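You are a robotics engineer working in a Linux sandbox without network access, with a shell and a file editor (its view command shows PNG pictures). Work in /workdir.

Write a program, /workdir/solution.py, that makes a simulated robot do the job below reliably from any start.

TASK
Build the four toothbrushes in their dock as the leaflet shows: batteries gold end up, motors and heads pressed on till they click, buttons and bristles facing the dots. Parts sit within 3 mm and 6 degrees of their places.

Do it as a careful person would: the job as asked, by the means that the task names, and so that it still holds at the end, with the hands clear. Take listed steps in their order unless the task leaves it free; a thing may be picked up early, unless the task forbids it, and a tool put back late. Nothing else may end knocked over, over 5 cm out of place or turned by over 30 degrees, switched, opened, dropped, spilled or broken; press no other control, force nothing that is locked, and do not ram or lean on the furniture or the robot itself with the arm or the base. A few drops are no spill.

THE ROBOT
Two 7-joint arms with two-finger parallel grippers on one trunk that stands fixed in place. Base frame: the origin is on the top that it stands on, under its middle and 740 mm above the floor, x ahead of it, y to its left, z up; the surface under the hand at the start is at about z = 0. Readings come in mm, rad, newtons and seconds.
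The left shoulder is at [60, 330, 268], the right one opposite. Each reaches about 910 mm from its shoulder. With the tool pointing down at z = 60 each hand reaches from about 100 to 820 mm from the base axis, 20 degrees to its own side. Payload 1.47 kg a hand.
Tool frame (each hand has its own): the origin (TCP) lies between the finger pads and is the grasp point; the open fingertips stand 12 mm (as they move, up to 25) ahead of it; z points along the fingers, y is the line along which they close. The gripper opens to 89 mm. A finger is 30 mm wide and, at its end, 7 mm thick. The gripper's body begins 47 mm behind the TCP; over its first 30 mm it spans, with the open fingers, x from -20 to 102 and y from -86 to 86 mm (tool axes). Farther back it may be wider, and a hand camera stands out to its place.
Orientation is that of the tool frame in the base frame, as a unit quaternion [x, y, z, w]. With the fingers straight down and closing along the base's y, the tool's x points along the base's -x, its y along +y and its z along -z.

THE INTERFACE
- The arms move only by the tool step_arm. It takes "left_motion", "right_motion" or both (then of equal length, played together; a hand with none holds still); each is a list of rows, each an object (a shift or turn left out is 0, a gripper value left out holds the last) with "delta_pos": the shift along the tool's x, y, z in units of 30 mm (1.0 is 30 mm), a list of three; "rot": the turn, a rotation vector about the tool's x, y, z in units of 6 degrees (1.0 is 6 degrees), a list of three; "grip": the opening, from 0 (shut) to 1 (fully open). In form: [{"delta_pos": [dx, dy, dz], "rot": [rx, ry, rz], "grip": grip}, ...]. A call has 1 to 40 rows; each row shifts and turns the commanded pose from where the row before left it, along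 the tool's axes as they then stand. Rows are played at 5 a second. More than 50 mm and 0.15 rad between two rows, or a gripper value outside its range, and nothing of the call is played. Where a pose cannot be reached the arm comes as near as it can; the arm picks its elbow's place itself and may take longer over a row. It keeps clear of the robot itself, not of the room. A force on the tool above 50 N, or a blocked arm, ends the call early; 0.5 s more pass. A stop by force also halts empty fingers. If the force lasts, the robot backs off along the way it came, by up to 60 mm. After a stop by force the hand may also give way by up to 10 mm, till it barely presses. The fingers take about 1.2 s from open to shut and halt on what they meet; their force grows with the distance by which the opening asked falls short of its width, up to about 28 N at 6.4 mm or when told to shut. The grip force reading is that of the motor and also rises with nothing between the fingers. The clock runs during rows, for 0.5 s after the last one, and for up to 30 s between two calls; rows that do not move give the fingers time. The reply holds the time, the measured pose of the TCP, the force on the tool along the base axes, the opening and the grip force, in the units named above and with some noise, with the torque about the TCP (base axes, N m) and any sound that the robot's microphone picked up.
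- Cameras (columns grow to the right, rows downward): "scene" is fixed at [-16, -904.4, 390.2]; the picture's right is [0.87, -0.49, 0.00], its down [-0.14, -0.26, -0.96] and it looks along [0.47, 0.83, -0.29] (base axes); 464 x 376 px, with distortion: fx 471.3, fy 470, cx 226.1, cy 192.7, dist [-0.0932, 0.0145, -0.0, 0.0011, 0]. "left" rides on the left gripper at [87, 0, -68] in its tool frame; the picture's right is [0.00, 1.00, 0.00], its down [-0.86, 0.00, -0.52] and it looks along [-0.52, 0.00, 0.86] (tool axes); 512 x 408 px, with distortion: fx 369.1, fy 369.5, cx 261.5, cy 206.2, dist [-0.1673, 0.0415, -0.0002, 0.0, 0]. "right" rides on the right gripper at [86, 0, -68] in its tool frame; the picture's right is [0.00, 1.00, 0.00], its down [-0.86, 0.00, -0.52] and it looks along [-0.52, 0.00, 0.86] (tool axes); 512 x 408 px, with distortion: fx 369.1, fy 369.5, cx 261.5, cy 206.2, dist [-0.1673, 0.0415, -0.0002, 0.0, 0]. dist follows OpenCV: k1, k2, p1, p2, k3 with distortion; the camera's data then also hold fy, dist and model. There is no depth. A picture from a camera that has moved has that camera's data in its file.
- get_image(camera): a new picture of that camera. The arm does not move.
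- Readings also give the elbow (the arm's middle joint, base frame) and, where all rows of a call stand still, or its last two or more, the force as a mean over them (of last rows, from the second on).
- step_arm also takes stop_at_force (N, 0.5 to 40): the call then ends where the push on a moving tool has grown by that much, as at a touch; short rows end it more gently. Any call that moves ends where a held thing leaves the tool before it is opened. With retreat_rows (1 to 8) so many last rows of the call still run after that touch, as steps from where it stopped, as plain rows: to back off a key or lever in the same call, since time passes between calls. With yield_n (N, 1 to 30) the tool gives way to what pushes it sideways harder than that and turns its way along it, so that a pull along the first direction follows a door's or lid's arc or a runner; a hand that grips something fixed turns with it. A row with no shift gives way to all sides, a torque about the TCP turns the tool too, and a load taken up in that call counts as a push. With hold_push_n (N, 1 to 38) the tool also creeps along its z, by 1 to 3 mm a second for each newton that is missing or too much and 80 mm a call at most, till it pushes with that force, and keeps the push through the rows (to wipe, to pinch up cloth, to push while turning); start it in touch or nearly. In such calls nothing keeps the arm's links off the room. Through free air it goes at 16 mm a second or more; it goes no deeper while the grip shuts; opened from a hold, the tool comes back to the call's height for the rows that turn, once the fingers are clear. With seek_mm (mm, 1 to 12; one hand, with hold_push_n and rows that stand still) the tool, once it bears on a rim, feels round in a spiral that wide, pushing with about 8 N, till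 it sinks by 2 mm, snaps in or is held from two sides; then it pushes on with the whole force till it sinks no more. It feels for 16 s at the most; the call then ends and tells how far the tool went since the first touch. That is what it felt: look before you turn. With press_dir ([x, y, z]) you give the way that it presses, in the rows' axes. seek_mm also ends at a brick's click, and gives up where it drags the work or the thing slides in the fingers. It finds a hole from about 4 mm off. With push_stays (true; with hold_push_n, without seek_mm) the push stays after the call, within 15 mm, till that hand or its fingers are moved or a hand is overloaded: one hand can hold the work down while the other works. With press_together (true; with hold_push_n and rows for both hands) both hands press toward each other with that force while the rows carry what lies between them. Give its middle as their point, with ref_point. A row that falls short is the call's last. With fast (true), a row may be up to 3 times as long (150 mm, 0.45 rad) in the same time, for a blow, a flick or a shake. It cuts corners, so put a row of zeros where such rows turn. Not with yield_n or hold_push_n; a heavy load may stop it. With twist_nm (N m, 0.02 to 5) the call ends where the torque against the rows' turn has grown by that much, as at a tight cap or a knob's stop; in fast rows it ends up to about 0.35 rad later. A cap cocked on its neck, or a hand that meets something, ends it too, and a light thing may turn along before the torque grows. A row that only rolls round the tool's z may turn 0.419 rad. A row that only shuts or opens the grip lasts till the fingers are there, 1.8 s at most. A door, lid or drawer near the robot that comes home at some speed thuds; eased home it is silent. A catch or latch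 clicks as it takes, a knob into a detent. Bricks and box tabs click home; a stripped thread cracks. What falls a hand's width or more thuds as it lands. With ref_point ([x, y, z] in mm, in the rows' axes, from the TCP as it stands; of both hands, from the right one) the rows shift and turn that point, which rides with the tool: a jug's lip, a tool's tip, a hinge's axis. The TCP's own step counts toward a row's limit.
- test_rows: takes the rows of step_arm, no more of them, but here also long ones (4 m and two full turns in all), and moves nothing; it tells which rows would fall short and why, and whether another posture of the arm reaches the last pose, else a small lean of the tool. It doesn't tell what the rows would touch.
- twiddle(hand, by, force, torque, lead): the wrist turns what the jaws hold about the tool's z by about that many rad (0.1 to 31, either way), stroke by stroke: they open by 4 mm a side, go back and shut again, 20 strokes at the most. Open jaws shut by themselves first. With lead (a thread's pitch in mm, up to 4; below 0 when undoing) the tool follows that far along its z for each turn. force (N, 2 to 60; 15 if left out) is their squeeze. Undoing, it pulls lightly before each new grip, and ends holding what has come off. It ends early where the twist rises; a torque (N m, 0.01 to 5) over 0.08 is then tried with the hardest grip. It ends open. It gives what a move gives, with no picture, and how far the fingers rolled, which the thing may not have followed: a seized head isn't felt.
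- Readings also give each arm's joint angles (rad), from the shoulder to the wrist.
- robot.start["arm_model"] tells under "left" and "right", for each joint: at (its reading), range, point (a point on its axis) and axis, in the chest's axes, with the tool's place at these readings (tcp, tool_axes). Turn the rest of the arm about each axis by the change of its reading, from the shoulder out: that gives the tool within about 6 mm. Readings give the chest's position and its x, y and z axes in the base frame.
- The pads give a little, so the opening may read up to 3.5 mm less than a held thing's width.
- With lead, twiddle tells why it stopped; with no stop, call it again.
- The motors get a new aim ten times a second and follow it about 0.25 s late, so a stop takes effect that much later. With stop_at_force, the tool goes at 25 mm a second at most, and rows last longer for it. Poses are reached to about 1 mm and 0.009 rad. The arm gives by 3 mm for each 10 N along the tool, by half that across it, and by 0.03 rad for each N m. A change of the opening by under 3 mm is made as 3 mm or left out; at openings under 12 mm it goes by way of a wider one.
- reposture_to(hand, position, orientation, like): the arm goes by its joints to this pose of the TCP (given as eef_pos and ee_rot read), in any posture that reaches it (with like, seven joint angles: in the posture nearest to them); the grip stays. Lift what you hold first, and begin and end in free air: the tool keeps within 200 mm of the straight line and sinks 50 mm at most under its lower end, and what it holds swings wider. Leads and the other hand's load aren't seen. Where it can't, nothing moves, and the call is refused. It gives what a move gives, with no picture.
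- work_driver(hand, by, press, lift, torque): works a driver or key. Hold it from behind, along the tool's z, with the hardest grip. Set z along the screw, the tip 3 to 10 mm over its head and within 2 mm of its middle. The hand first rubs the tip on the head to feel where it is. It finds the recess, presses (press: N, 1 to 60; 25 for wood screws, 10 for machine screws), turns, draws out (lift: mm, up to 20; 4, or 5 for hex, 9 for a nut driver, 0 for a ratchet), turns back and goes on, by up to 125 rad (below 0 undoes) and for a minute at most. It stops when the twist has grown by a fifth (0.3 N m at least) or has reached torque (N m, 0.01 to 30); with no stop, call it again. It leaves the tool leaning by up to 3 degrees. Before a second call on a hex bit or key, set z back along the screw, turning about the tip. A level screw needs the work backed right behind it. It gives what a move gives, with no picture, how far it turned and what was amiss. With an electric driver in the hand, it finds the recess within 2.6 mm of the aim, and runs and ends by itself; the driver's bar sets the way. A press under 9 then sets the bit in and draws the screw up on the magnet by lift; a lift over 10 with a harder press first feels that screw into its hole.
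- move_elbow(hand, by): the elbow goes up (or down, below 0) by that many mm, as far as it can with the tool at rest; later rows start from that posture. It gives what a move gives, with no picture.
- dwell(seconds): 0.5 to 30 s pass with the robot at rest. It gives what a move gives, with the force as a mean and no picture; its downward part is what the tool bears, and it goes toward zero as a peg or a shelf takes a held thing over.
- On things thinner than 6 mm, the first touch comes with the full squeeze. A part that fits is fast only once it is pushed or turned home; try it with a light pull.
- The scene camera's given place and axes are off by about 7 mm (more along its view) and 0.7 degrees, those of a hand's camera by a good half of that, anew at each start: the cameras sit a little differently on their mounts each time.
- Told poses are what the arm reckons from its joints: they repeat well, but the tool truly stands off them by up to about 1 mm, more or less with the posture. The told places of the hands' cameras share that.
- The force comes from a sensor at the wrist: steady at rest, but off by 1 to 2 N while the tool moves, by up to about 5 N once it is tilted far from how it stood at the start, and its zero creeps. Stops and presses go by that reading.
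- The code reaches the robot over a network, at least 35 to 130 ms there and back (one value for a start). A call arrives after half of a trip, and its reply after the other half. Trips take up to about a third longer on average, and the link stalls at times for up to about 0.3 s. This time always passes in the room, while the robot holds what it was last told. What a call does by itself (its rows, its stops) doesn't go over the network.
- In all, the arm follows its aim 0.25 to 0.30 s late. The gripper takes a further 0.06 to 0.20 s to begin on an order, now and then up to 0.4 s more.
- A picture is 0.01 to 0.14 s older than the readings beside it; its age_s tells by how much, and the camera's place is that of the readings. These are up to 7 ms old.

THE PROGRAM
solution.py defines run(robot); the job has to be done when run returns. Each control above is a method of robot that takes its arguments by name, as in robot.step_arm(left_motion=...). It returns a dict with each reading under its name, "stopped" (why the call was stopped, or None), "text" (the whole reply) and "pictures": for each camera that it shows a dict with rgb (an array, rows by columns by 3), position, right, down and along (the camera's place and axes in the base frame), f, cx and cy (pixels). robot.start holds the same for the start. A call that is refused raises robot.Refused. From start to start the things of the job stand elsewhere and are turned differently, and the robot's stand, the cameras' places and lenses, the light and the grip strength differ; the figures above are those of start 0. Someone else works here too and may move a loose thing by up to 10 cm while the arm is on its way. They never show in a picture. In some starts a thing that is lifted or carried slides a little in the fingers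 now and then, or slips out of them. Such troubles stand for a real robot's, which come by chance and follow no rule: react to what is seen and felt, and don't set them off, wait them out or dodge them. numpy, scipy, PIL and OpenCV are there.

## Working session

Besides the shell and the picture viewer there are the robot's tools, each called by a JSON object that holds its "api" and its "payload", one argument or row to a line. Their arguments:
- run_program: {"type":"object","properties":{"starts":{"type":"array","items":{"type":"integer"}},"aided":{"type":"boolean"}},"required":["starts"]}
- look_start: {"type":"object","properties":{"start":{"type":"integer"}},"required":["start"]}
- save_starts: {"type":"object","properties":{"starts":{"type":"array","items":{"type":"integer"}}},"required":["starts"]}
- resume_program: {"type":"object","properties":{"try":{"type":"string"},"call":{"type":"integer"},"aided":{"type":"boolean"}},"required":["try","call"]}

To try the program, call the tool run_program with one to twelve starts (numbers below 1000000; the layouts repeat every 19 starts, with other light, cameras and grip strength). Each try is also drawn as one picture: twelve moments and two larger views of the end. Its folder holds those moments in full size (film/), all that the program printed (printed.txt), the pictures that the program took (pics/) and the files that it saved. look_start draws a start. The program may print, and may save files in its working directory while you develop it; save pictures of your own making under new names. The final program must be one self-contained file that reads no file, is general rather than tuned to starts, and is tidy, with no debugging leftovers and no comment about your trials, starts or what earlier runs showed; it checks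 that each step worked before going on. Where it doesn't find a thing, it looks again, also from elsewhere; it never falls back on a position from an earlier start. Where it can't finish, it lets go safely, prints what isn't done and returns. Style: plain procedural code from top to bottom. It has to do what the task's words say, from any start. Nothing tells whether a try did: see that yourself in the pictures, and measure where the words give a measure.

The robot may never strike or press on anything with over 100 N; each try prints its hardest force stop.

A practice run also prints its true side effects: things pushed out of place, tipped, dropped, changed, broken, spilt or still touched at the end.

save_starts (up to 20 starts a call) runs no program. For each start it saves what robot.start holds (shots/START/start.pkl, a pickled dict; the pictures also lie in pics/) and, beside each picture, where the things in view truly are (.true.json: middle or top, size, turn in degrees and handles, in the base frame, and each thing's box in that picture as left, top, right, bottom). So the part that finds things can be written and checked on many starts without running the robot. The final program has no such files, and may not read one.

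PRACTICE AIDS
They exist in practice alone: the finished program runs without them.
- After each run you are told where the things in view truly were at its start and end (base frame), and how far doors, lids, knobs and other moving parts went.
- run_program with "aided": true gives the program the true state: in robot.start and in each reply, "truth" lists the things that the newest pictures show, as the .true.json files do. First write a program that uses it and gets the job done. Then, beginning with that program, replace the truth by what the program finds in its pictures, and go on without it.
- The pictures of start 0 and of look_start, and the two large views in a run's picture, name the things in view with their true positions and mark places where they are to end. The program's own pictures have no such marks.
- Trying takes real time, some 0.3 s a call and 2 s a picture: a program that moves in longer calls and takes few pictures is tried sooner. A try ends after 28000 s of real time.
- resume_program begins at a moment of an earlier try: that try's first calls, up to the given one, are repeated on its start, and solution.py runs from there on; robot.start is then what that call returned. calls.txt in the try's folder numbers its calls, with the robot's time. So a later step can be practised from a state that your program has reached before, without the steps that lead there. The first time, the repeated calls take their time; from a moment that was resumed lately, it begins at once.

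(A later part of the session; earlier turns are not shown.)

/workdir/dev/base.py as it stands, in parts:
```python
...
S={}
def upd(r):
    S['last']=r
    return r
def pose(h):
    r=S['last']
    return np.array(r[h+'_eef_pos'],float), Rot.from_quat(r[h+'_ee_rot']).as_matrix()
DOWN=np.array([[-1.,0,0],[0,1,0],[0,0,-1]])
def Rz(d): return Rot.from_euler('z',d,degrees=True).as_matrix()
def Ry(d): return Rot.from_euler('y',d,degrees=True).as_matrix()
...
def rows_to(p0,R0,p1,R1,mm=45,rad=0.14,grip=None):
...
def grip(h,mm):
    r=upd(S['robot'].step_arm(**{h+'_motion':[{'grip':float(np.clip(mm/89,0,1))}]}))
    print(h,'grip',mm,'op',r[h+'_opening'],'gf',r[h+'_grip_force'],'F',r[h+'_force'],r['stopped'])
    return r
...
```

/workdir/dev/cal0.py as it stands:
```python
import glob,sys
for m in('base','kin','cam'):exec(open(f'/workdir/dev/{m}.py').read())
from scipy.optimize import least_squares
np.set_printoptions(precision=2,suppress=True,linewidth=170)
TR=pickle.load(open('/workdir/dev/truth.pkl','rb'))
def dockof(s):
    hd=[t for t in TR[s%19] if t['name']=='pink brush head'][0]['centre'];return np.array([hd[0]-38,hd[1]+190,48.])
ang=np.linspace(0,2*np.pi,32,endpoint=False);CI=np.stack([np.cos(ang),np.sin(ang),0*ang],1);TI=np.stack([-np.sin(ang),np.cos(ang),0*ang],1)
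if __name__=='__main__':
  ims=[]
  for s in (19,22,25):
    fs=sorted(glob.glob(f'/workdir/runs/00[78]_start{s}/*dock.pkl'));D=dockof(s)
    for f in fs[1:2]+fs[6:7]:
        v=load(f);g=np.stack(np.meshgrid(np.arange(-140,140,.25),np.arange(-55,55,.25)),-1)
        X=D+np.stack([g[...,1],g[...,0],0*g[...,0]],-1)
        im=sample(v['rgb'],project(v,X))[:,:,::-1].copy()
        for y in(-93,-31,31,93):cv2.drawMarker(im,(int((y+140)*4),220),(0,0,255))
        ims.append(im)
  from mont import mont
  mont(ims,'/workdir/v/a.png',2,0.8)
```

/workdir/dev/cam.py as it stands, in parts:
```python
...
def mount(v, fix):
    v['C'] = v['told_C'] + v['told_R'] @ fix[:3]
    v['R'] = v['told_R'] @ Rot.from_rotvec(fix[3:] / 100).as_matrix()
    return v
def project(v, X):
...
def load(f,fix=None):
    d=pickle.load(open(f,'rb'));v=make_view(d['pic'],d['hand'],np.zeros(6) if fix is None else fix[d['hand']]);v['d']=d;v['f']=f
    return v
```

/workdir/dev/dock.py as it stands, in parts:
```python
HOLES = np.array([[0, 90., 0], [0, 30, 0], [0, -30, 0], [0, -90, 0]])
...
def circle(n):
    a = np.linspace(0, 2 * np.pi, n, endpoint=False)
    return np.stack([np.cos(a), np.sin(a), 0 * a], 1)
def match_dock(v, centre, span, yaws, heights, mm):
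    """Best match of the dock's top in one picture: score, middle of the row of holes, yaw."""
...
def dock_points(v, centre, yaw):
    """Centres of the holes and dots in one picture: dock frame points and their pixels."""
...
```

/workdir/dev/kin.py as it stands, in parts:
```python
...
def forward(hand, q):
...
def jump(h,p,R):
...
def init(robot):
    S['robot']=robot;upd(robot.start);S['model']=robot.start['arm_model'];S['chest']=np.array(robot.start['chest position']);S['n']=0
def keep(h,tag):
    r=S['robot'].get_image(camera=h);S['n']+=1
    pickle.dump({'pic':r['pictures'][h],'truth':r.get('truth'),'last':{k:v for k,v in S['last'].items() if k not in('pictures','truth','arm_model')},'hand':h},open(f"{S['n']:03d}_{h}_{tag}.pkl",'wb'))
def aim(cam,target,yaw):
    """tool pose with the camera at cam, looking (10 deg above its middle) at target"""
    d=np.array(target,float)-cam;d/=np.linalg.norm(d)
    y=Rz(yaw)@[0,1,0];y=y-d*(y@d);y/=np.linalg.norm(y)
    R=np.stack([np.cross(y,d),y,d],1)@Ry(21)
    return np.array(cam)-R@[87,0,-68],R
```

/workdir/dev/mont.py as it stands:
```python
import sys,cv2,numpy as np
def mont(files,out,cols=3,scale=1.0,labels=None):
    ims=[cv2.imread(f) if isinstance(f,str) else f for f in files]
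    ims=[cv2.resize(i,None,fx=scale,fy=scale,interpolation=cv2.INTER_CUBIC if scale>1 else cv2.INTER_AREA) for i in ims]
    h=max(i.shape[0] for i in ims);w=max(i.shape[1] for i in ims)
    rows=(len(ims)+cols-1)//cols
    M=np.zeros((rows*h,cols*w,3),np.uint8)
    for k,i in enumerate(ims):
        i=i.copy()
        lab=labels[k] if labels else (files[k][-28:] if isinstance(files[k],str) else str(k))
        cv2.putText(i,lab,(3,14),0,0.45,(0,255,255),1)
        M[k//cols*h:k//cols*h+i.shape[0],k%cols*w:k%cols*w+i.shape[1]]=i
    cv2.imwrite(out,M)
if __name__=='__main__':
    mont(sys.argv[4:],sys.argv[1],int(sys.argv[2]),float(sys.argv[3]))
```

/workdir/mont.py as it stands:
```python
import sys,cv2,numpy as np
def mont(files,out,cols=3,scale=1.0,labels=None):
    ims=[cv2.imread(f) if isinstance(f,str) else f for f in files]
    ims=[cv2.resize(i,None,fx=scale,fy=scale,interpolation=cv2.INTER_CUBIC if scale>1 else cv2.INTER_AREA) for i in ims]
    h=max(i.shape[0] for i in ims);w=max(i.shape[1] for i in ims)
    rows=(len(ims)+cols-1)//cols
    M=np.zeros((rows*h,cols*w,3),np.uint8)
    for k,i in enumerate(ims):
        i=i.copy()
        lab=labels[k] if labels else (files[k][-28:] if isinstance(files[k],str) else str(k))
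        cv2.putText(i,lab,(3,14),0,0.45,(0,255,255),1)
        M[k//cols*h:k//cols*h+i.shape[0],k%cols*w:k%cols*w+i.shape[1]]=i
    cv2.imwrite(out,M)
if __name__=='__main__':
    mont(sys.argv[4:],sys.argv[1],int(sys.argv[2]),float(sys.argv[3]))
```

```bash
cd /workdir && cat dev/cal2.py; cat runs/009_start0/log.txt | cut -c1-200 | tail -30; python3 - <<'E'
import sys,glob,pickle,cv2
sys.path.insert(0,'dev')
from mont import mont
fs=sorted(glob.glob('runs/009_start0/*close.pkl'))
mont([pickle.load(open(f,'rb'))['pic']['rgb'][:,:,::-1].copy() for f in fs],'v/a.png',3,1.0)
fs=sorted(glob.glob('runs/009_start0/*grip.pkl'))
mont([pickle.load(open(f,'rb'))['pic']['rgb'][:,:,::-1].copy() for f in fs],'v/b.png',3,1.0)
E
```

```text
exec(open('/workdir/dev/cal0.py').read().split("if __name__")[0]);exec(open('/workdir/dev/dock.py').read())
FIX={};OBS={}
for s in range(19,38):
    D=dockof(s)+[8,0,0];out={}
    d0=pickle.load(open(f'/workdir/shots/{s-19}/start.pkl','rb'));S['model']=d0['arm_model'];S['chest']=np.array(d0['chest position'])
    for h in('right','left'):
        V=[load(f) for f in sorted(glob.glob(f'/workdir/runs/00[78]_start{s}/*{h}_[ds]*.pkl'))]
        obs=[]
        for v in V:
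            uv=project(v,D+HOLES)
            if ((uv>20)&(uv<[490,300])).all(1).sum()<3: continue
            score,c,yaw=match_dock(v,D,30,[0],range(-16,17,4),1)
            P,uv=dock_points(v,c,yaw)
            if len(P)>=3 and score>0.6:
                q=np.array([v['d']['last'][h+'_joint angles']]);_,_,pts,ax=forward(h,q)
                obs.append((v,P,uv,pts[0],ax[0]))
        def res(x):
            r=[]
            for v,P,uv,pts,ax in obs:
                mount(v,x[:6]);Q=P@Rz(x[9]).T+x[6:9]
                if len(x)>10:
                    Q=Q-sum(x[10+j]*1e-3*np.cross(ax[j],Q-pts[j]) for j in range(7))
                r.append((project(v,Q)-uv).ravel())
            return np.concatenate(r+[x[:6]*0.01,x[10:]*0.1])
        o=least_squares(res,np.r_[np.zeros(6),D,0],loss='soft_l1',f_scale=0.5);x=o.x
        o2=least_squares(res,np.r_[x,np.zeros(7)],loss='soft_l1',f_scale=0.5)
        out[h]=o.x[:6]
        if s<28:print(s,h[0],len(obs),x[:6],x[6:9]-D,x[9:10],'rms %.2f %.2f'%(np.sqrt(np.mean(o.fun**2)),np.sqrt(np.mean(o2.fun**2))),o2.x[6:10]-np.r_[D,0],np.round(o2.x[10:],1))
    FIX[s]=out
pickle.dump(FIX,open('/workdir/dev/fix.pkl','wb'))
right jump [ 300. -430.  380.] err [ 0.3  0.2 -0.3] t 88.8 q [ 0.56 -0.9  -0.5   2.18 -0.39  1.78 -2.48] dq [ 0.  0. -0. -0. -0.  0. -0.] None
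left jump [338.  50. 324.] err [0.3 0.8 0.2] t 91.5 q [ 0.58  0.09  0.    1.67  0.32  1.86 -2.54] dq [ 0.03 -0.   -0.04  0.   -0.   -0.    0.  ] None
left jump [291. -30. 200.] err [ 0.3 -0.4  0.6] t 95.4 q [ 1.08 -0.17  0.    2.35 -0.24  0.88 -1.92] dq [-0.03  0.    0.03 -0.01  0.01  0.   -0.01] None
left jump [378.  16. 184.] err [ 1.3 -0.1 -0. ] t 98.2 q [ 0.57  0.08  0.    2.11  0.5   1.16 -2.69] dq [ 0.04  0.   -0.04 -0.01  0.    0.    0.  ] None
left jump [322.  90. 168.] err [0.2 0.3 0.3] t 101.0 q [ 0.41 -0.46  0.    2.83  1.18  0.8  -2.05] dq [ 0.01 -0.   -0.01  0.    0.   -0.01  0.01] None
left jump [290. -30. 194.] err [ 0.1 -0.1 -0.4] t 106.5 q [ 1.08 -0.16  0.    2.35 -0.22  0.87  1.21] dq [-0.09  0.    0.09 -0.    0.02 -0.   -0.02] None
left jump [ 291. -130.  172.] err [ 0.5 -0.7  0.2] t 109.8 q [ 1.29  0.7   0.    1.25 -0.38  1.79  2.28] dq [ 0.    0.01 -0.01 -0.01  0.01  0.01 -0.01] None
left jump [380. 200. 300.] err [ 0.4 -0.1  0.3] t 117.4 q [ 0.39 -0.46  0.    2.27  0.    1.33 -2.76] dq [ 0.03 -0.   -0.03 -0.   -0.01 -0.    0.01] None
left jump [245. 144. 244.] err [ 0.5 -0.4  0.5] t 120.8 q [ 1.04 -0.33  0.    2.33 -0.27  1.62 -0.48] dq [-0.03  0.    0.03 -0.    0.    0.   -0.01] None
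left go [245.  143.7 124.3] err [-0.2 -0.2 -0.5] [ 0.1  0.2 -0. ] t 122.0 F [-0.1, 0.3, -0.1] op 88.8 q [0.984, -0.154, 0.035, 2.534, -0.283, 1.255, -0.398] []
left go [245.  143.7 244.3] err [-0.8 -0.2 -0.1] [-0.4 -0.2  0.3] t 124.3 F [0.0, -0.2, 0.3] op 88.8 q [0.976, -0.339, 0.059, 2.337, -0.251, 1.614, -0.489] []
left jump [305. 284. 245.] err [ 0.5 -0.5 -0.2] t 128.2 q [ 1.46 -0.88 -0.5   2.66  2.28 -1.19  1.38] dq [-0.08  0.04  0.04 -0.01  0.04  0.05 -0.06] None
left go [305.2 284.  124.9] err [0.  0.5 0.9] [0.1 0.1 0.4] t 129.4 F [0.0, 0.1, 0.2] op 88.8 q [1.285, -0.628, -0.489, 2.957, 2.077, -0.723, 1.662] []
left go [305.2 284.  244.9] err [-0.6  0.1 -0.6] [-0.   0.1  0.1] t 131.8 F [0.2, 0.0, 0.3] op 88.8 q [1.375, -0.846, -0.464, 2.655, 2.323, -1.141, 1.321] []
left jump [389. 240. 263.] err [ 0.7 -0.3 -0.2] t 135.8 q [ 0.2  -0.04  0.    1.96  0.09  1.71  0.19] dq [ 0.1  0.  -0.1 -0.  -0.   0.   0. ] None
left go [389.  240.  143.3] err [-0.3  0.2  0.7] [0.  0.2 0. ] t 137.0 F [0.5, 0.1, -0.2] op 88.8 q [0.291, 0.086, -0.093, 2.178, 0.105, 1.375, 0.15] []
left go [389.  240.  263.3] err [-0.4  0.5 -0.4] [ 0.  -0.2  0.1] t 139.3 F [0.0, 0.3, 0.0] op 88.8 q [0.284, -0.04, -0.087, 1.97, 0.093, 1.702, 0.188] []
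left jump [368. 297. 275.] err [0.5 0.3 0.1] t 142.4 q [-0.16 -0.56  0.    2.45  0.37  1.34 -1.83] dq [-0.  0.  0. -0.  0.  0. -0.] None
left go [368.  296.9 155.3] err [-0.5 -0.2  0.3] [-0.1  0.1 -0. ] t 143.6 F [0.6, 0.2, 0.1] op 88.8 q [-0.115, -0.426, -0.005, 2.693, 0.447, 0.969, -1.963] []
left go [368.  296.9 275.3] err [ 0.  -0.2 -0.4] [-0.  -0.2  0. ] t 146.0 F [0.1, 0.5, 0.0] op 88.8 q [-0.155, -0.567, 0.0, 2.449, 0.374, 1.333, -1.829] []
left jump [300. 430. 380.] err [0.2 0.  0.3] t 147.7 q [ 0.55 -0.9  -0.5   2.18 -0.39  1.78 -2.48] dq [-0. -0. -0.  0.  0. -0.  0.] None
left jump [380.  57. 425.] err [ 0.4 -0.3  0.2] t 150.2 q [ 0.53 -0.34  0.    1.9   0.32  1.4  -1.06] dq [ 0.02 -0.   -0.02  0.   -0.01 -0.    0.01] None
right jump [380.  60. 230.] err [ 0.3  0.  -0.6] t 154.5 q [0.47 0.1  0.   2.52 1.98 1.34 0.48] dq [ 0.11  0.   -0.12  0.    0.01  0.01  0.  ] None
right grip 89 op 88.8 gf 0.1 F [-0.1, -1.2, 0.2] None
right grip 40 op 39.6 gf 0.1 F [0.0, -1.2, 0.2] None
right grip 20 op 19.6 gf 0.1 F [0.1, -1.2, 0.2] None
right jump [380.  60. 230.] err [ 0.2 -0.1 -0.3] t 164.4 q [0.47 0.1  0.   2.52 1.98 1.34 2.05] dq [ 0.07 -0.   -0.06  0.    0.    0.    0.  ] None
right grip 89 op 88.8 gf 0.1 F [-0.2, -1.5, 0.2] None
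right grip 40 op 39.1 gf 0.0 F [-0.3, -1.5, 0.1] None
right grip 20 op 20.5 gf 0.0 F [-0.3, -1.5, 0.2] None
```

View /workdir/v/a.png

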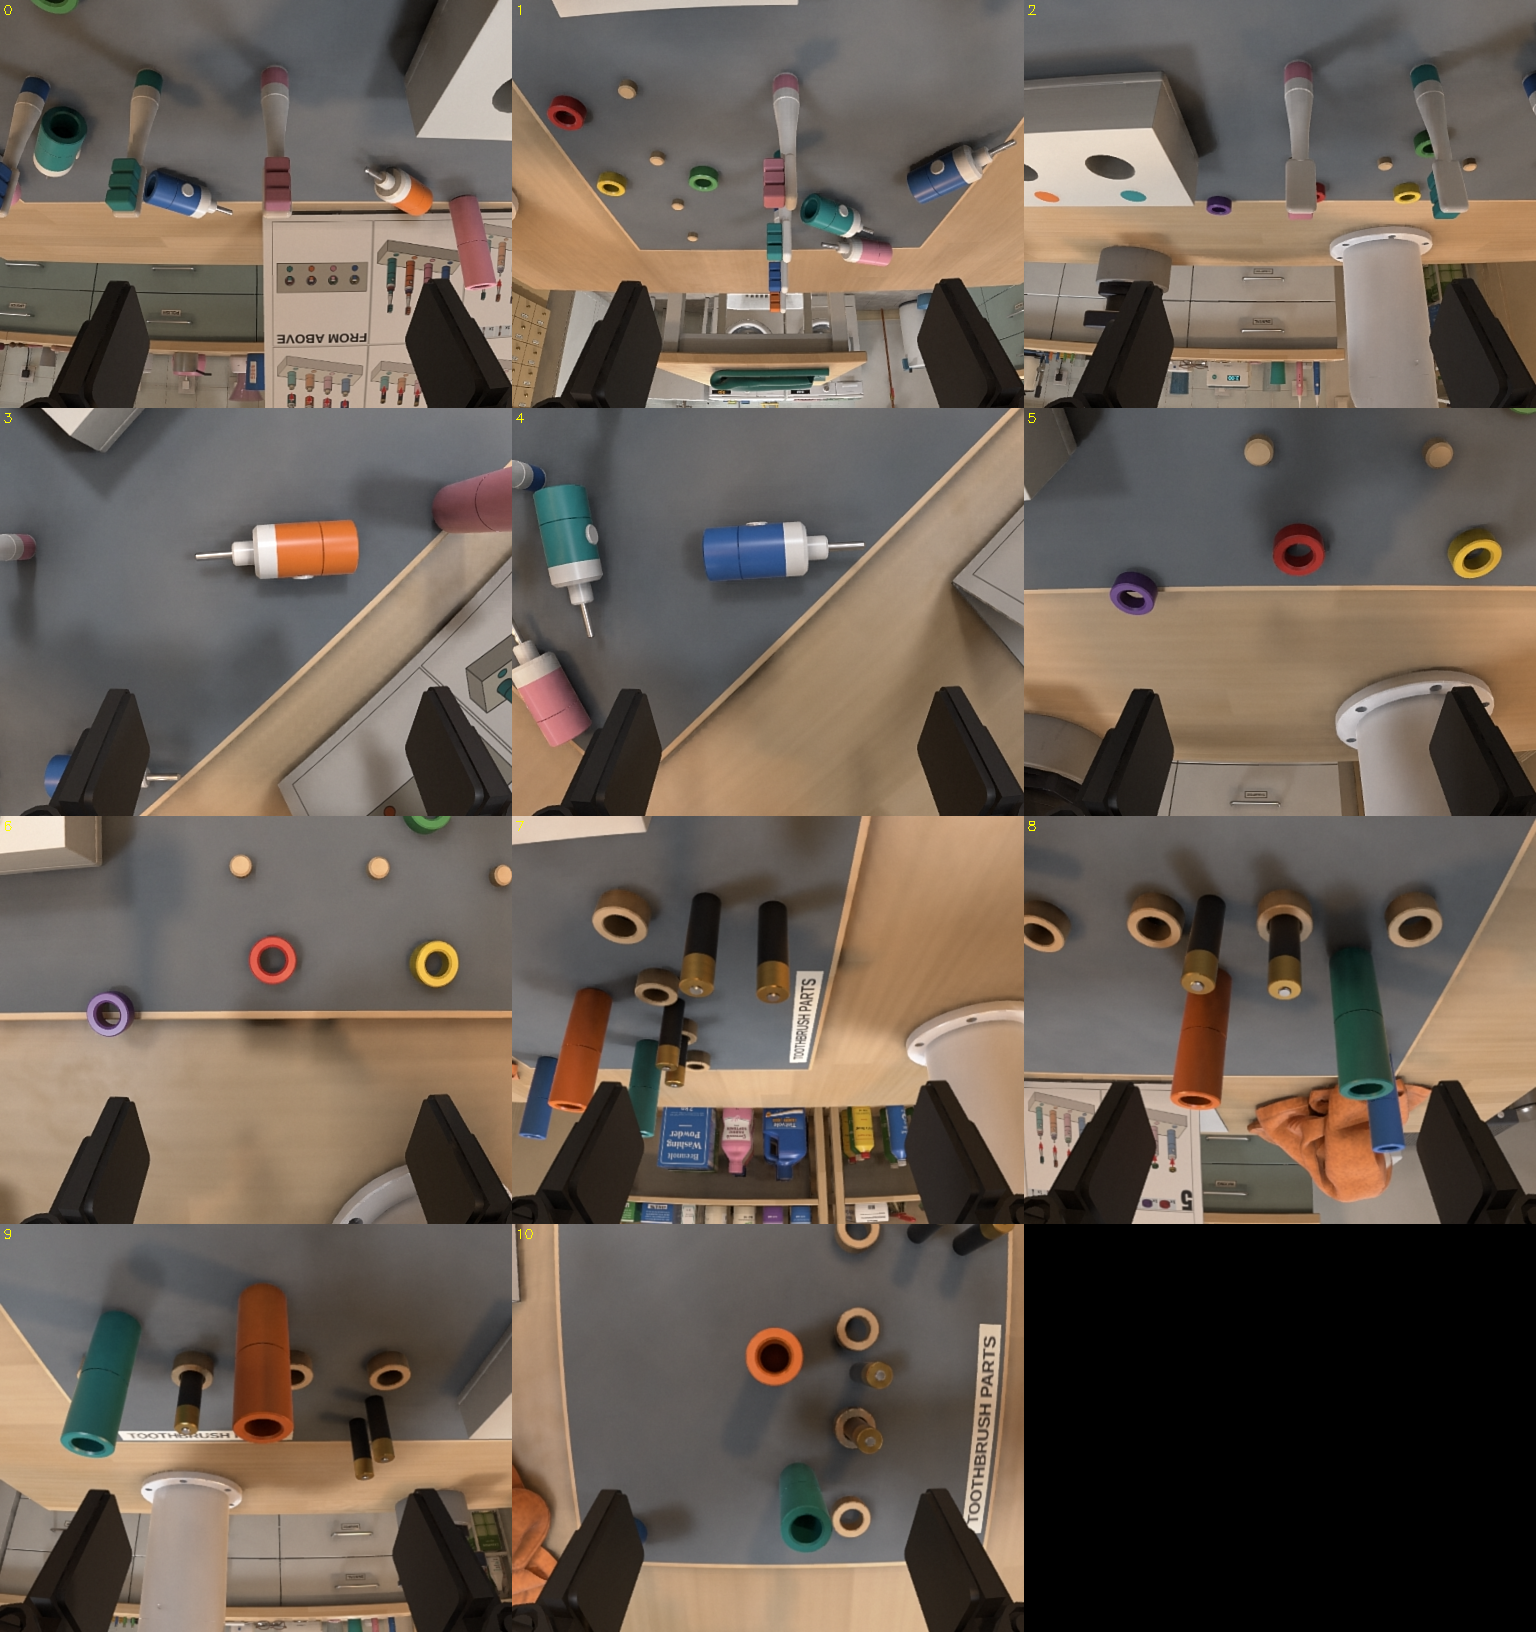

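View /workdir/v/b.png

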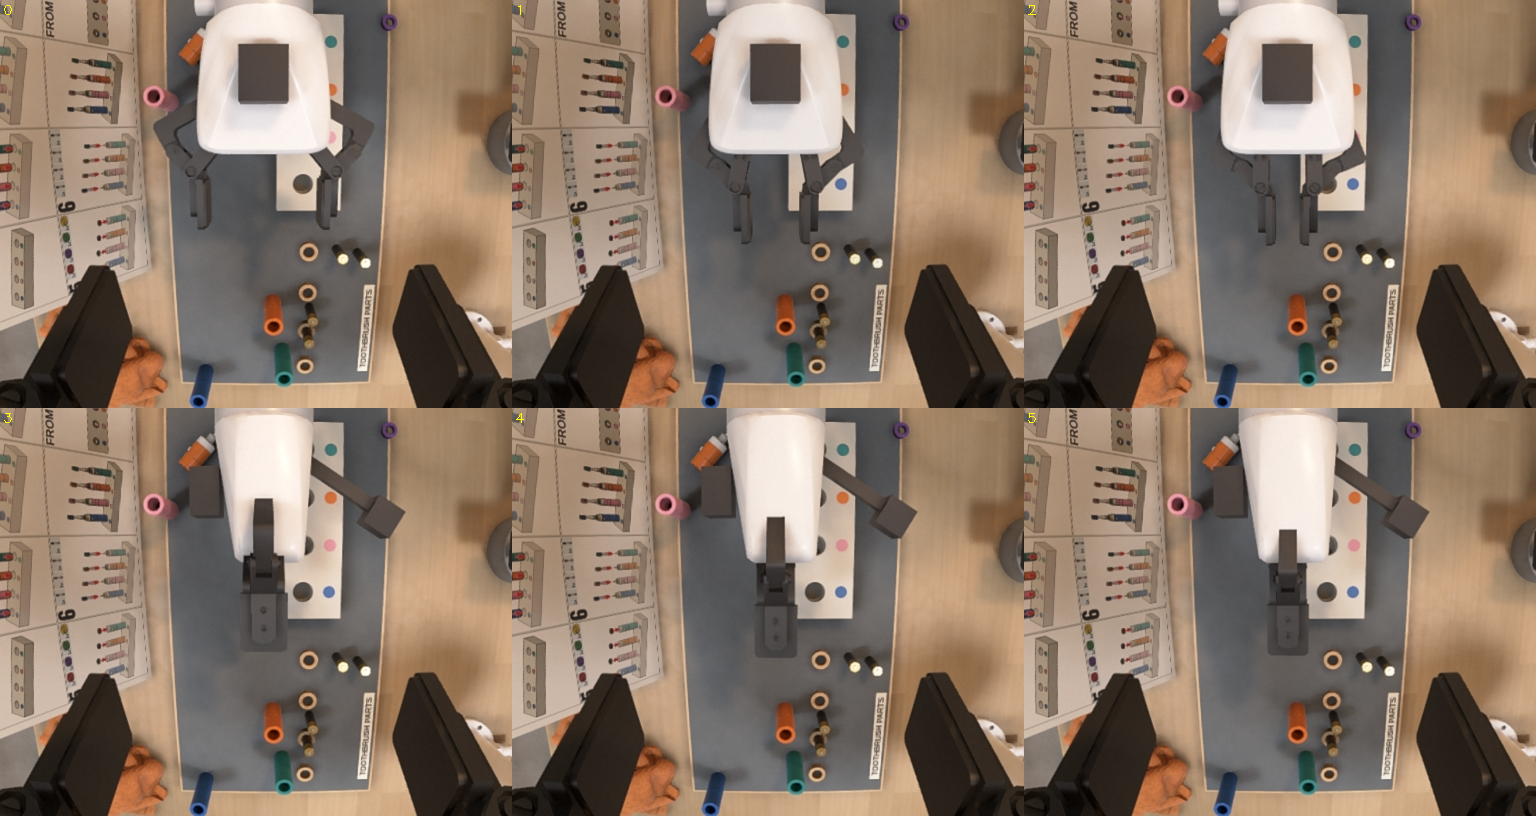

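```bash
cd /workdir && cat > dev/m1.py <<'E'
exec(open('/workdir/dev/cal0.py').read().split("if __name__")[0]);exec(open('/workdir/dev/dock.py').read())
from mont import mont
def calib(folder,s):
    D=dockof(s)+[8,0,0];out={}
    d0=pickle.load(open(f'/workdir/shots/{s%19}/start.pkl','rb'));S['model']=d0['arm_model'];S['chest']=np.array(d0['chest position'])
    for h in('right','left'):
        V=[load(f) for f in sorted(glob.glob(f'{folder}/*{h}_[ds]*.pkl'))]
        obs=[]
        for v in V:
            uv=project(v,D+HOLES)
            if ((uv>20)&(uv<[490,300])).all(1).sum()<3: continue
            score,c,yaw=match_dock(v,D,30,[0],range(-16,17,4),1)
            P,uv=dock_points(v,c,yaw)
            if len(P)>=3 and score>0.6:
                q=np.array([v['d']['last'][h+'_joint angles']]);_,_,pts,ax=forward(h,q)
                obs.append((v,P,uv,pts[0],ax[0]))
        def res(x):
            r=[]
            for v,P,uv,pts,ax in obs:
                mount(v,x[:6]);Q=P@Rz(x[9]).T+x[6:9]
                if len(x)>10:
                    Q=Q-sum(x[10+j]*1e-3*np.cross(ax[j],Q-pts[j]) for j in range(7))
                r.append((project(v,Q)-uv).ravel())
            return np.concatenate(r+[x[:6]*0.01,x[10:]*0.2])
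        o=least_squares(res,np.r_[np.zeros(6),D,0],loss='soft_l1',f_scale=0.5);x=o.x
        out[h]=x[:6];print(h,x[:6],x[6:9]-D)
    return out
def rect(v,O,U,W,ur,wr,px=8,step=5,gain=1):
    g=np.stack(np.meshgrid(np.arange(ur[0],ur[1],1/px),np.arange(wr[1],wr[0],-1/px)),-1)
    X=np.array(O,float)+g[...,:1]*np.array(U)+g[...,1:]*np.array(W)
    im=cv2.remap(v['rgb'],project(v,X).astype(np.float32),None,cv2.INTER_CUBIC)[:,:,::-1]
    im=(255*(im/255.)**(1/gain)).astype(np.uint8).copy()
    for u in np.arange(np.ceil(ur[0]/step)*step,ur[1],step):
        for w in np.arange(np.ceil(wr[0]/step)*step,wr[1],step):
            cv2.circle(im,(int((u-ur[0])*px),int((wr[1]-w)*px)),1,(0,255,255) if u%(2*step)==0 and w%(2*step)==0 else (0,0,255),-1)
        if u%(2*step)==0:cv2.putText(im,str(int(u)),(int((u-ur[0])*px)-8,im.shape[0]-4),0,0.4,(0,255,0))
    for w in np.arange(np.ceil(wr[0]/step/2)*step*2,wr[1],2*step):cv2.putText(im,str(int(w)),(2,int((wr[1]-w)*px)+4),0,0.4,(0,255,0))
    return im
if __name__=='__main__':
    F='/workdir/runs/009_start0';fix=calib(F,0);pickle.dump(fix,open(F+'/fix.pk','wb'))
    for t in TR[0]:print(t)
E
cd dev && python3 m1.py
```

```text
right [-4.41 -2.31 -4.43 -0.74 -0.49  0.45] [ 0.49 -0.86 -0.71]
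left [ 1.43  2.81 -2.28 -0.5  -0.72  0.34] [ 0.19 -0.88 -0.45]
{'name': 'blue brush handle', 'centre': [473.0, 361.0, 51.0], 'size': [25.0, 25.0, 78.0], 'yaw': 11.0, 'tilt': 0, 'foot_top_z': [12.0, 90.0]}
{'name': 'toothbrush battery', 'centre': [276.0, 158.0, 37.0], 'size': [14.0, 14.0, 50.0], 'yaw': -45.0, 'tilt': 0, 'foot_top_z': [12.0, 62.0]}
{'name': 'yellow name ring', 'centre': [234.0, -310.0, 17.0], 'size': [19.0, 19.0, 9.0], 'yaw': 172.0, 'tilt': 0, 'foot_top_z': [12.0, 21.0]}
{'name': 'pink brush handle', 'centre': [509.0, -49.0, 51.0], 'size': [25.0, 25.0, 78.0], 'yaw': 148.0, 'tilt': 0, 'foot_top_z': [12.0, 90.0]}
{'name': 'toothbrush battery', 'centre': [313.0, 249.0, 37.0], 'size': [14.0, 14.0, 50.0], 'yaw': -119.0, 'tilt': 0, 'foot_top_z': [12.0, 62.0]}
{'name': 'green name ring', 'centre': [305.0, -305.0, 17.0], 'size': [19.0, 19.0, 9.0], 'yaw': 94.0, 'tilt': 0, 'foot_top_z': [12.0, 21.0]}
{'name': 'orange brush handle', 'centre': [368.0, 240.0, 51.0], 'size': [25.0, 25.0, 78.0], 'yaw': 146.0, 'tilt': 0, 'foot_top_z': [12.0, 90.0]}
{'name': 'toothbrush battery', 'centre': [317.0, 284.0, 37.0], 'size': [14.0, 14.0, 50.0], 'yaw': -90.0, 'tilt': 0, 'foot_top_z': [12.0, 62.0]}
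{'name': 'purple name ring', 'centre': [211.0, -157.0, 17.0], 'size': [19.0, 19.0, 9.0], 'yaw': 160.0, 'tilt': 0, 'foot_top_z': [12.0, 21.0]}
{'name': 'teal brush handle', 'centre': [353.0, 321.0, 51.0], 'size': [25.0, 25.0, 78.0], 'yaw': -176.0, 'tilt': 0, 'foot_top_z': [12.0, 90.0]}
{'name': 'toothbrush battery', 'centre': [245.0, 164.0, 37.0], 'size': [14.0, 14.0, 50.0], 'yaw': 81.0, 'tilt': 0, 'foot_top_z': [12.0, 62.0]}
{'name': 'red name ring', 'centre': [235.0, -234.0, 17.0], 'size': [19.0, 19.0, 9.0], 'yaw': 25.0, 'tilt': 0, 'foot_top_z': [12.0, 21.0]}
{'name': 'blue brush motor', 'centre': [483.0, -279.0, 25.0], 'size': [25.0, 25.0, 74.0], 'yaw': 50.0, 'tilt': 90, 'foot_top_z': [12.0, 37.0]}
{'name': 'blue brush head', 'centre': [360.0, -344.0, 50.0], 'size': [13.0, 17.0, 76.0], 'yaw': -90.0, 'tilt': 0, 'foot_top_z': [12.0, 88.0]}
{'name': 'pink brush motor', 'centre': [434.0, -418.0, 25.0], 'size': [25.0, 25.0, 74.0], 'yaw': 159.0, 'tilt': 90, 'foot_top_z': [12.0, 37.0]}
{'name': 'pink brush head', 'centre': [360.0, -220.0, 50.0], 'size': [13.0, 17.0, 76.0], 'yaw': -90.0, 'tilt': 0, 'foot_top_z': [12.0, 88.0]}
{'name': 'orange brush motor', 'centre': [459.0, -131.0, 25.0], 'size': [25.0, 25.0, 74.0], 'yaw': -133.0, 'tilt': 90, 'foot_top_z': [12.0, 37.0]}
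{'name': 'orange brush head', 'centre': [360.0, -406.0, 50.0], 'size': [13.0, 17.0, 76.0], 'yaw': -90.0, 'tilt': 0, 'foot_top_z': [12.0, 88.0]}
```

```bash
cd /workdir/dev && cat > m2.py <<'E'
exec(open('m1.py').read().split("if __name__=='__main__':\n    F")[0])
F='/workdir/runs/009_start0';fix=pickle.load(open(F+'/fix.pk','rb'))
V=[load(f,fix) for f in sorted(glob.glob(F+'/*close.pkl'))]
Z=[0,0,1]
def d(a):return np.array([np.cos(np.radians(a)),np.sin(np.radians(a)),0])
ims=[rect(V[0],[360,-220,12],[0,1,0],Z,(-20,20),(-8,100),7),rect(V[1],[360,-220,12],[1,0,0],Z,(-20,20),(-8,100),7),
rect(V[3],[459,-131,24.5],d(-133+90),d(-133),(-20,20),(-54,54),7),rect(V[4],[483,-279,24.5],d(140),d(50),(-20,20),(-54,54),7),rect(V[7],[245,164,12],[1,0,0],Z,(-20,20),(-8,100),7)]
mont(ims,'/workdir/v/a.png',5,1)
ims=[rect(V[6],[235,-234,21],[1,0,0],[0,1,0],(-16,16),(-16,16),12),rect(V[10],[368,240,90],[1,0,0],[0,1,0],(-16,16),(-16,16),12),rect(V[8],[317,284,24],[1,0,0],[0,1,0],(-16,16),(-16,16),12),rect(V[8],[317,284,62],[1,0,0],[0,1,0],(-16,16),(-16,16),12)]
mont(ims,'/workdir/v/b.png',4,1)
G=[load(f,fix) for f in sorted(glob.glob(F+'/*grip.pkl'))]
ims=[]
for i,v in enumerate(G):
    l=v['d']['last'];R=Rot.from_quat(l['right_ee_rot']).as_matrix();p=np.array(l['right_eef_pos'])
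    if i<3: ims.append(rect(v,p+R[:,0]*8*np.sign(R[2,0]),R[:,1],-R[:,2],(-100,100),(-35,170),2.6,10,1.6))
    else: ims.append(rect(v,p,R[:,0],-R[:,2],(-70,130),(-35,170),2.6,10,1.6))
mont(ims,'/workdir/v/c.png',3,1)
E
python3 m2.py
```

```text
(no output)
```

View /workdir/v/a.png

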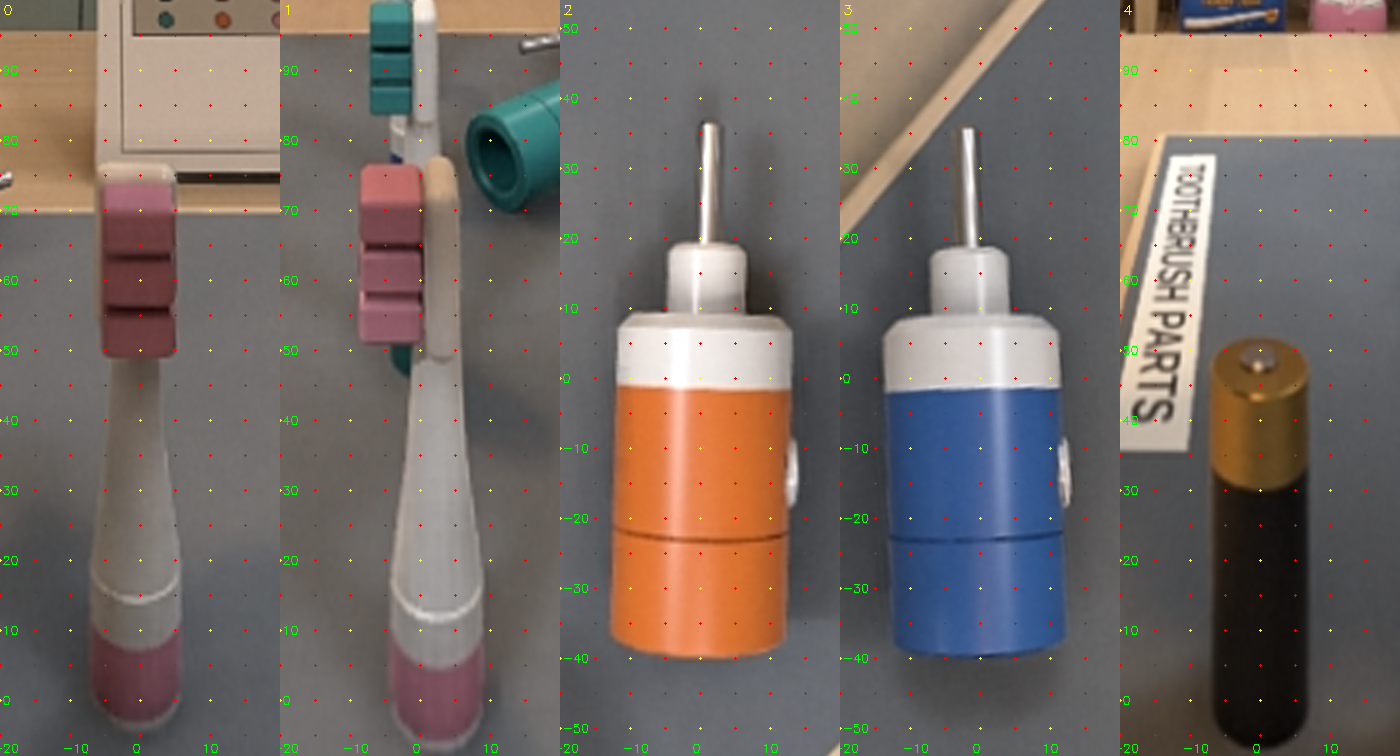

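View /workdir/v/b.png

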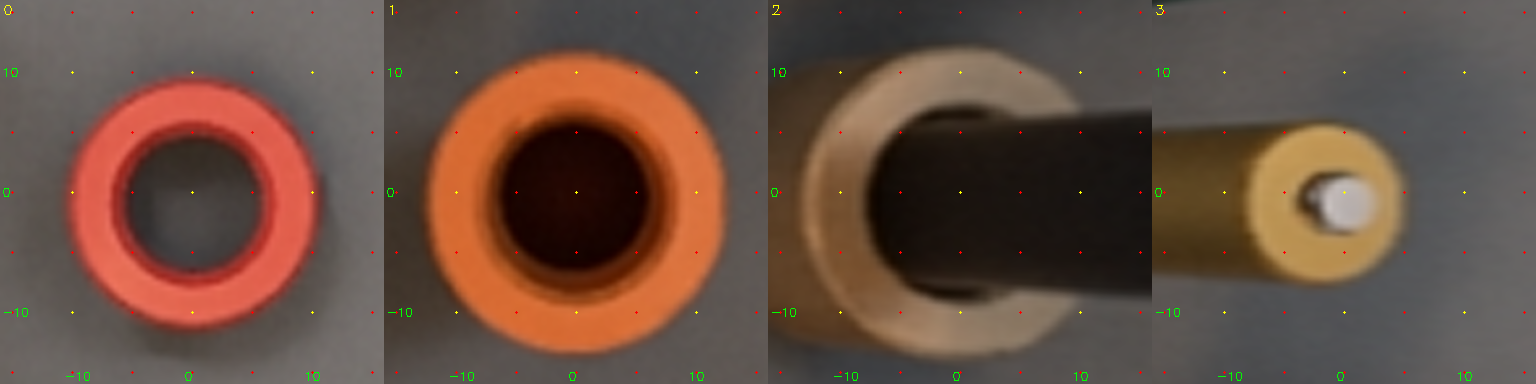

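View /workdir/v/c.png

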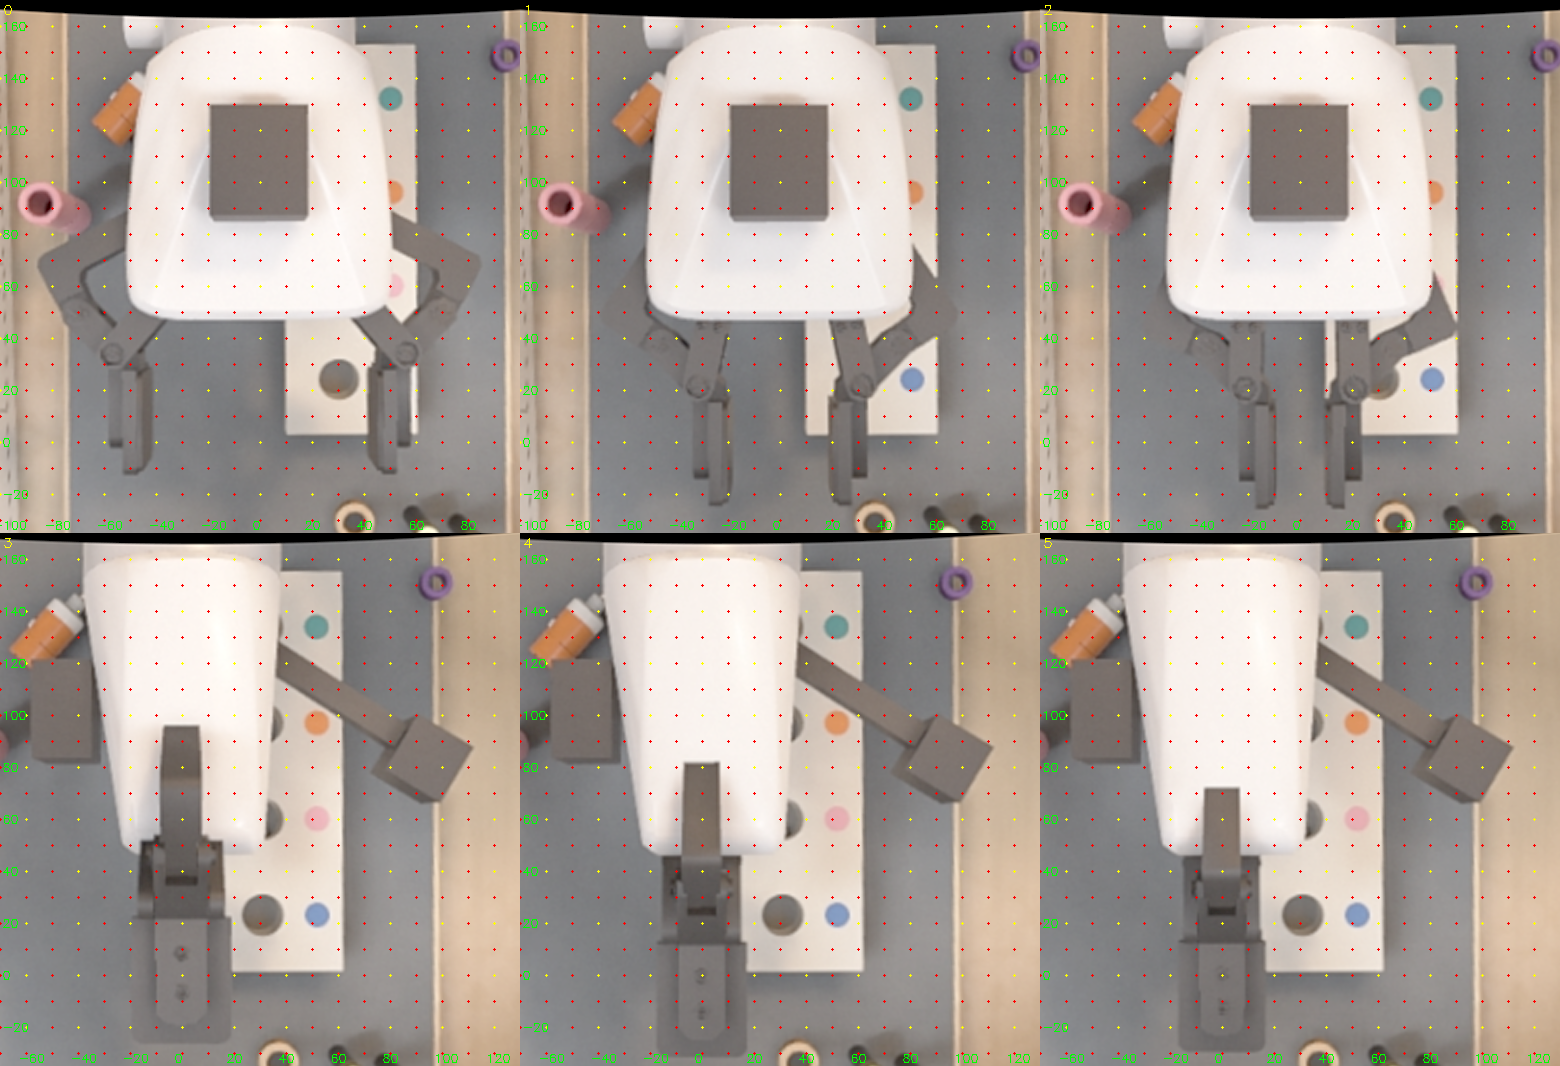

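```bash
cd /workdir
cat > dev/t5.py <<'E'
import sys,re
def rep(h,r,tag):
    upd(r);p,R=pose(h)
    extra=[l for l in r['text'].split('\n') if not re.match(r'(t:|left_|right_|chest)',l)]
    print(f"{tag:14s} t{r['t']:.1f}",np.round(p,1),'F',r[h+'_force'],'op',r[h+'_opening'],'gf',r[h+'_grip_force'],r['stopped'],extra,flush=True)
    return r
def mv(h,p,R=None,tag='mv',mm=45,rad=0.14,**kw):
    p0,R0=pose(h)
    if R is None:R=R0
    return rep(h,S['robot'].step_arm(**{h+'_motion':rows_to(p0,R0,np.array(p,float),R,mm,rad)},**kw),tag)
def fine(h,p,R):
    for i in range(4):
        mv(h,p,R,'fine')
        if np.linalg.norm(pose(h)[0]-p)<0.35:break
def gr(h,mm): return rep(h,S['robot'].step_arm(**{h+'_motion':[{'grip':float(np.clip(mm/89,0,1))}]}),'grip%d'%mm)
def up(h,d): return mv(h,pose(h)[0]+[0,0,d],None,'up')
def see(h,tag):
    upd(S['robot'].dwell(seconds=0.5));keep(h,tag)
def peek(h,tg,off,yaw):
    p,R=aim(np.add(tg,off),tg,yaw);jump(h,p,R);see(h,'peek')
def run(robot):
    sys.stdout=open('log.txt','w');np.set_printoptions(suppress=True)
    init(robot)
    up('left',80);jump('right',[300,-430,380],Rz(-30)@DOWN)
    H=np.array([330.3,-60.8,0]);c=np.array([0.2,-0.8,0])
    h='left';R=Rz(90)@DOWN
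    gr(h,45);jump(h,[368,240,200],R);fine(h,c+[368,240,125],R);mv(h,c+[368,240,88],R);gr(h,0);up(h,90);see(h,'held')
    jump(h,H+[0,0,180],R);fine(h,H+[0,0,130],R);mv(h,H+[0,0,80],R,'insert',mm=5,stop_at_force=6);gr(h,45);up(h,100)
    R=DOWN
    gr(h,30);jump(h,[245,164,200],R);fine(h,c+[245,164,100],R);mv(h,c+[245,164,74],R);gr(h,0);up(h,110);see(h,'held')
    jump(h,H+[0,0,190],R);fine(h,H+[0,0,165],R);mv(h,H+[0,0,105],R,'insert',mm=5,stop_at_force=6);gr(h,30);up(h,100)
    gr(h,89);peek(h,H+[0,0,90],[0,140,130],-90)
    jump(h,[300,430,380],Rz(30)@DOWN)
    h='right'
    R=Rz(-133+180)@Ry(-45)@DOWN;P=np.array([459,-131,24.5])+c
    a=Rz(-133)@[1,0,0];G=P+a*(-37+28)-R[:,2]*18
    print('toolz',R[:,2],a)
    gr(h,45);jump(h,G+[0,0,200],R);fine(h,G+[0,0,40],R);mv(h,G,R);gr(h,0);up(h,180);see(h,'held')
    R=Rz(90)@Ry(-45)@DOWN;print('toolz',R[:,2])
E
./mk.sh dev/base.py dev/kin.py dev/t5.py; cat mk.sh
```

```text
#!/bin/bash
cat "$@" > /workdir/solution.py
```

```bash
cd /workdir && python3 - <<'E'
s=open('dev/t5.py').read()
s=s[:s.index("    h='right'\n")]+'''    h='right'
    R=Rz(-133)@Ry(45)@DOWN;P=np.array([459,-131,24.5])+c
    a=Rz(-133)@[1,0,0];G=P+a*(-37+28)-R[:,2]*22
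    gr(h,45);jump(h,G+[0,0,200],R);fine(h,G+[0,0,40],R);mv(h,G,R);gr(h,0);up(h,180);see(h,'held')
    R=Rz(0)@Ry(-45)@DOWN;G=H+[0,0,28]-R[:,2]*22
    jump(h,G+[0,0,170],R);fine(h,G+[0,0,120],R);see(h,'held');mv(h,G+[0,0,80],R,'insert',mm=5,stop_at_force=3);see(h,'held');gr(h,45);mv(h,pose(h)[0]-R[:,2]*80);up(h,50)
    gr(h,89);peek(h,H+[0,0,110],[0,-140,100],90)
'''
open('dev/t5.py','w').write(s)
E
./mk.sh dev/base.py dev/kin.py dev/t5.py
```

```text
(no output)
```

{"api": "run_program", "payload": {
  "starts": [0],
  "aided": true
}}

```text
start 0: the program ran to its end; ended at 101 s after 72 calls; force stops 0; side effects: none; picture: runs/010_start0/film.png
truly, at the start (base frame, mm): blue brush handle middle [473.0, 361.0, 51.0], turned 11.0 degrees; toothbrush battery middle [276.0, 158.0, 37.0], turned -45.0 degrees; yellow name ring middle [234.0, -310.0, 17.0], turned 172.0 degrees; pink brush handle middle [509.0, -49.0, 51.0], turned 148.0 degrees; toothbrush battery middle [313.0, 249.0, 37.0], turned -119.0 degrees; green name ring middle [305.0, -305.0, 17.0], turned 94.0 degrees; orange brush handle middle [368.0, 240.0, 51.0], turned 146.0 degrees; toothbrush battery middle [317.0, 284.0, 37.0], turned -90.0 degrees; purple name ring middle [211.0, -157.0, 17.0], turned 160.0 degrees; teal brush handle middle [353.0, 321.0, 51.0], turned -176.0 degrees; toothbrush battery middle [245.0, 164.0, 37.0], turned 81.0 degrees; red name ring middle [235.0, -234.0, 17.0], turned 25.0 degrees; blue brush motor middle [483.0, -279.0, 25.0], turned 50.0 degrees; blue brush head middle [360.0, -344.0, 50.0], turned -90.0 degrees; pink brush motor middle [434.0, -418.0, 25.0], turned 159.0 degrees; pink brush head middle [360.0, -220.0,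 50.0], turned -90.0 degrees
truly, at the end (base frame, mm): blue brush handle middle [473.0, 361.0, 51.0], turned 11.0 degrees; toothbrush battery middle [276.0, 158.0, 37.0], turned -45.0 degrees; yellow name ring middle [234.0, -310.0, 17.0], turned 173.0 degrees; pink brush handle middle [509.0, -49.0, 51.0], turned 148.0 degrees; toothbrush battery middle [313.0, 249.0, 37.0], turned -119.0 degrees; green name ring middle [305.0, -305.0, 17.0], turned 94.0 degrees; orange brush handle middle [330.0, -60.0, 59.0], turned 146.0 degrees; toothbrush battery middle [317.0, 284.0, 37.0], turned -90.0 degrees; purple name ring middle [211.0, -157.0, 17.0], turned 160.0 degrees; teal brush handle middle [353.0, 321.0, 51.0], turned -176.0 degrees; toothbrush battery middle [330.0, -60.0, 87.0], turned 83.0 degrees; red name ring middle [235.0, -234.0, 17.0], turned 25.0 degrees; blue brush motor middle [481.0, -278.0, 24.0], turned 138.0 degrees; blue brush head middle [360.0, -344.0, 50.0], turned -90.0 degrees; pink brush motor middle [433.0, -420.0, 24.0], turned -112.0 degrees; pink brush head middle [360.0, -220.0, 50.0], turned -94.0 degrees
```

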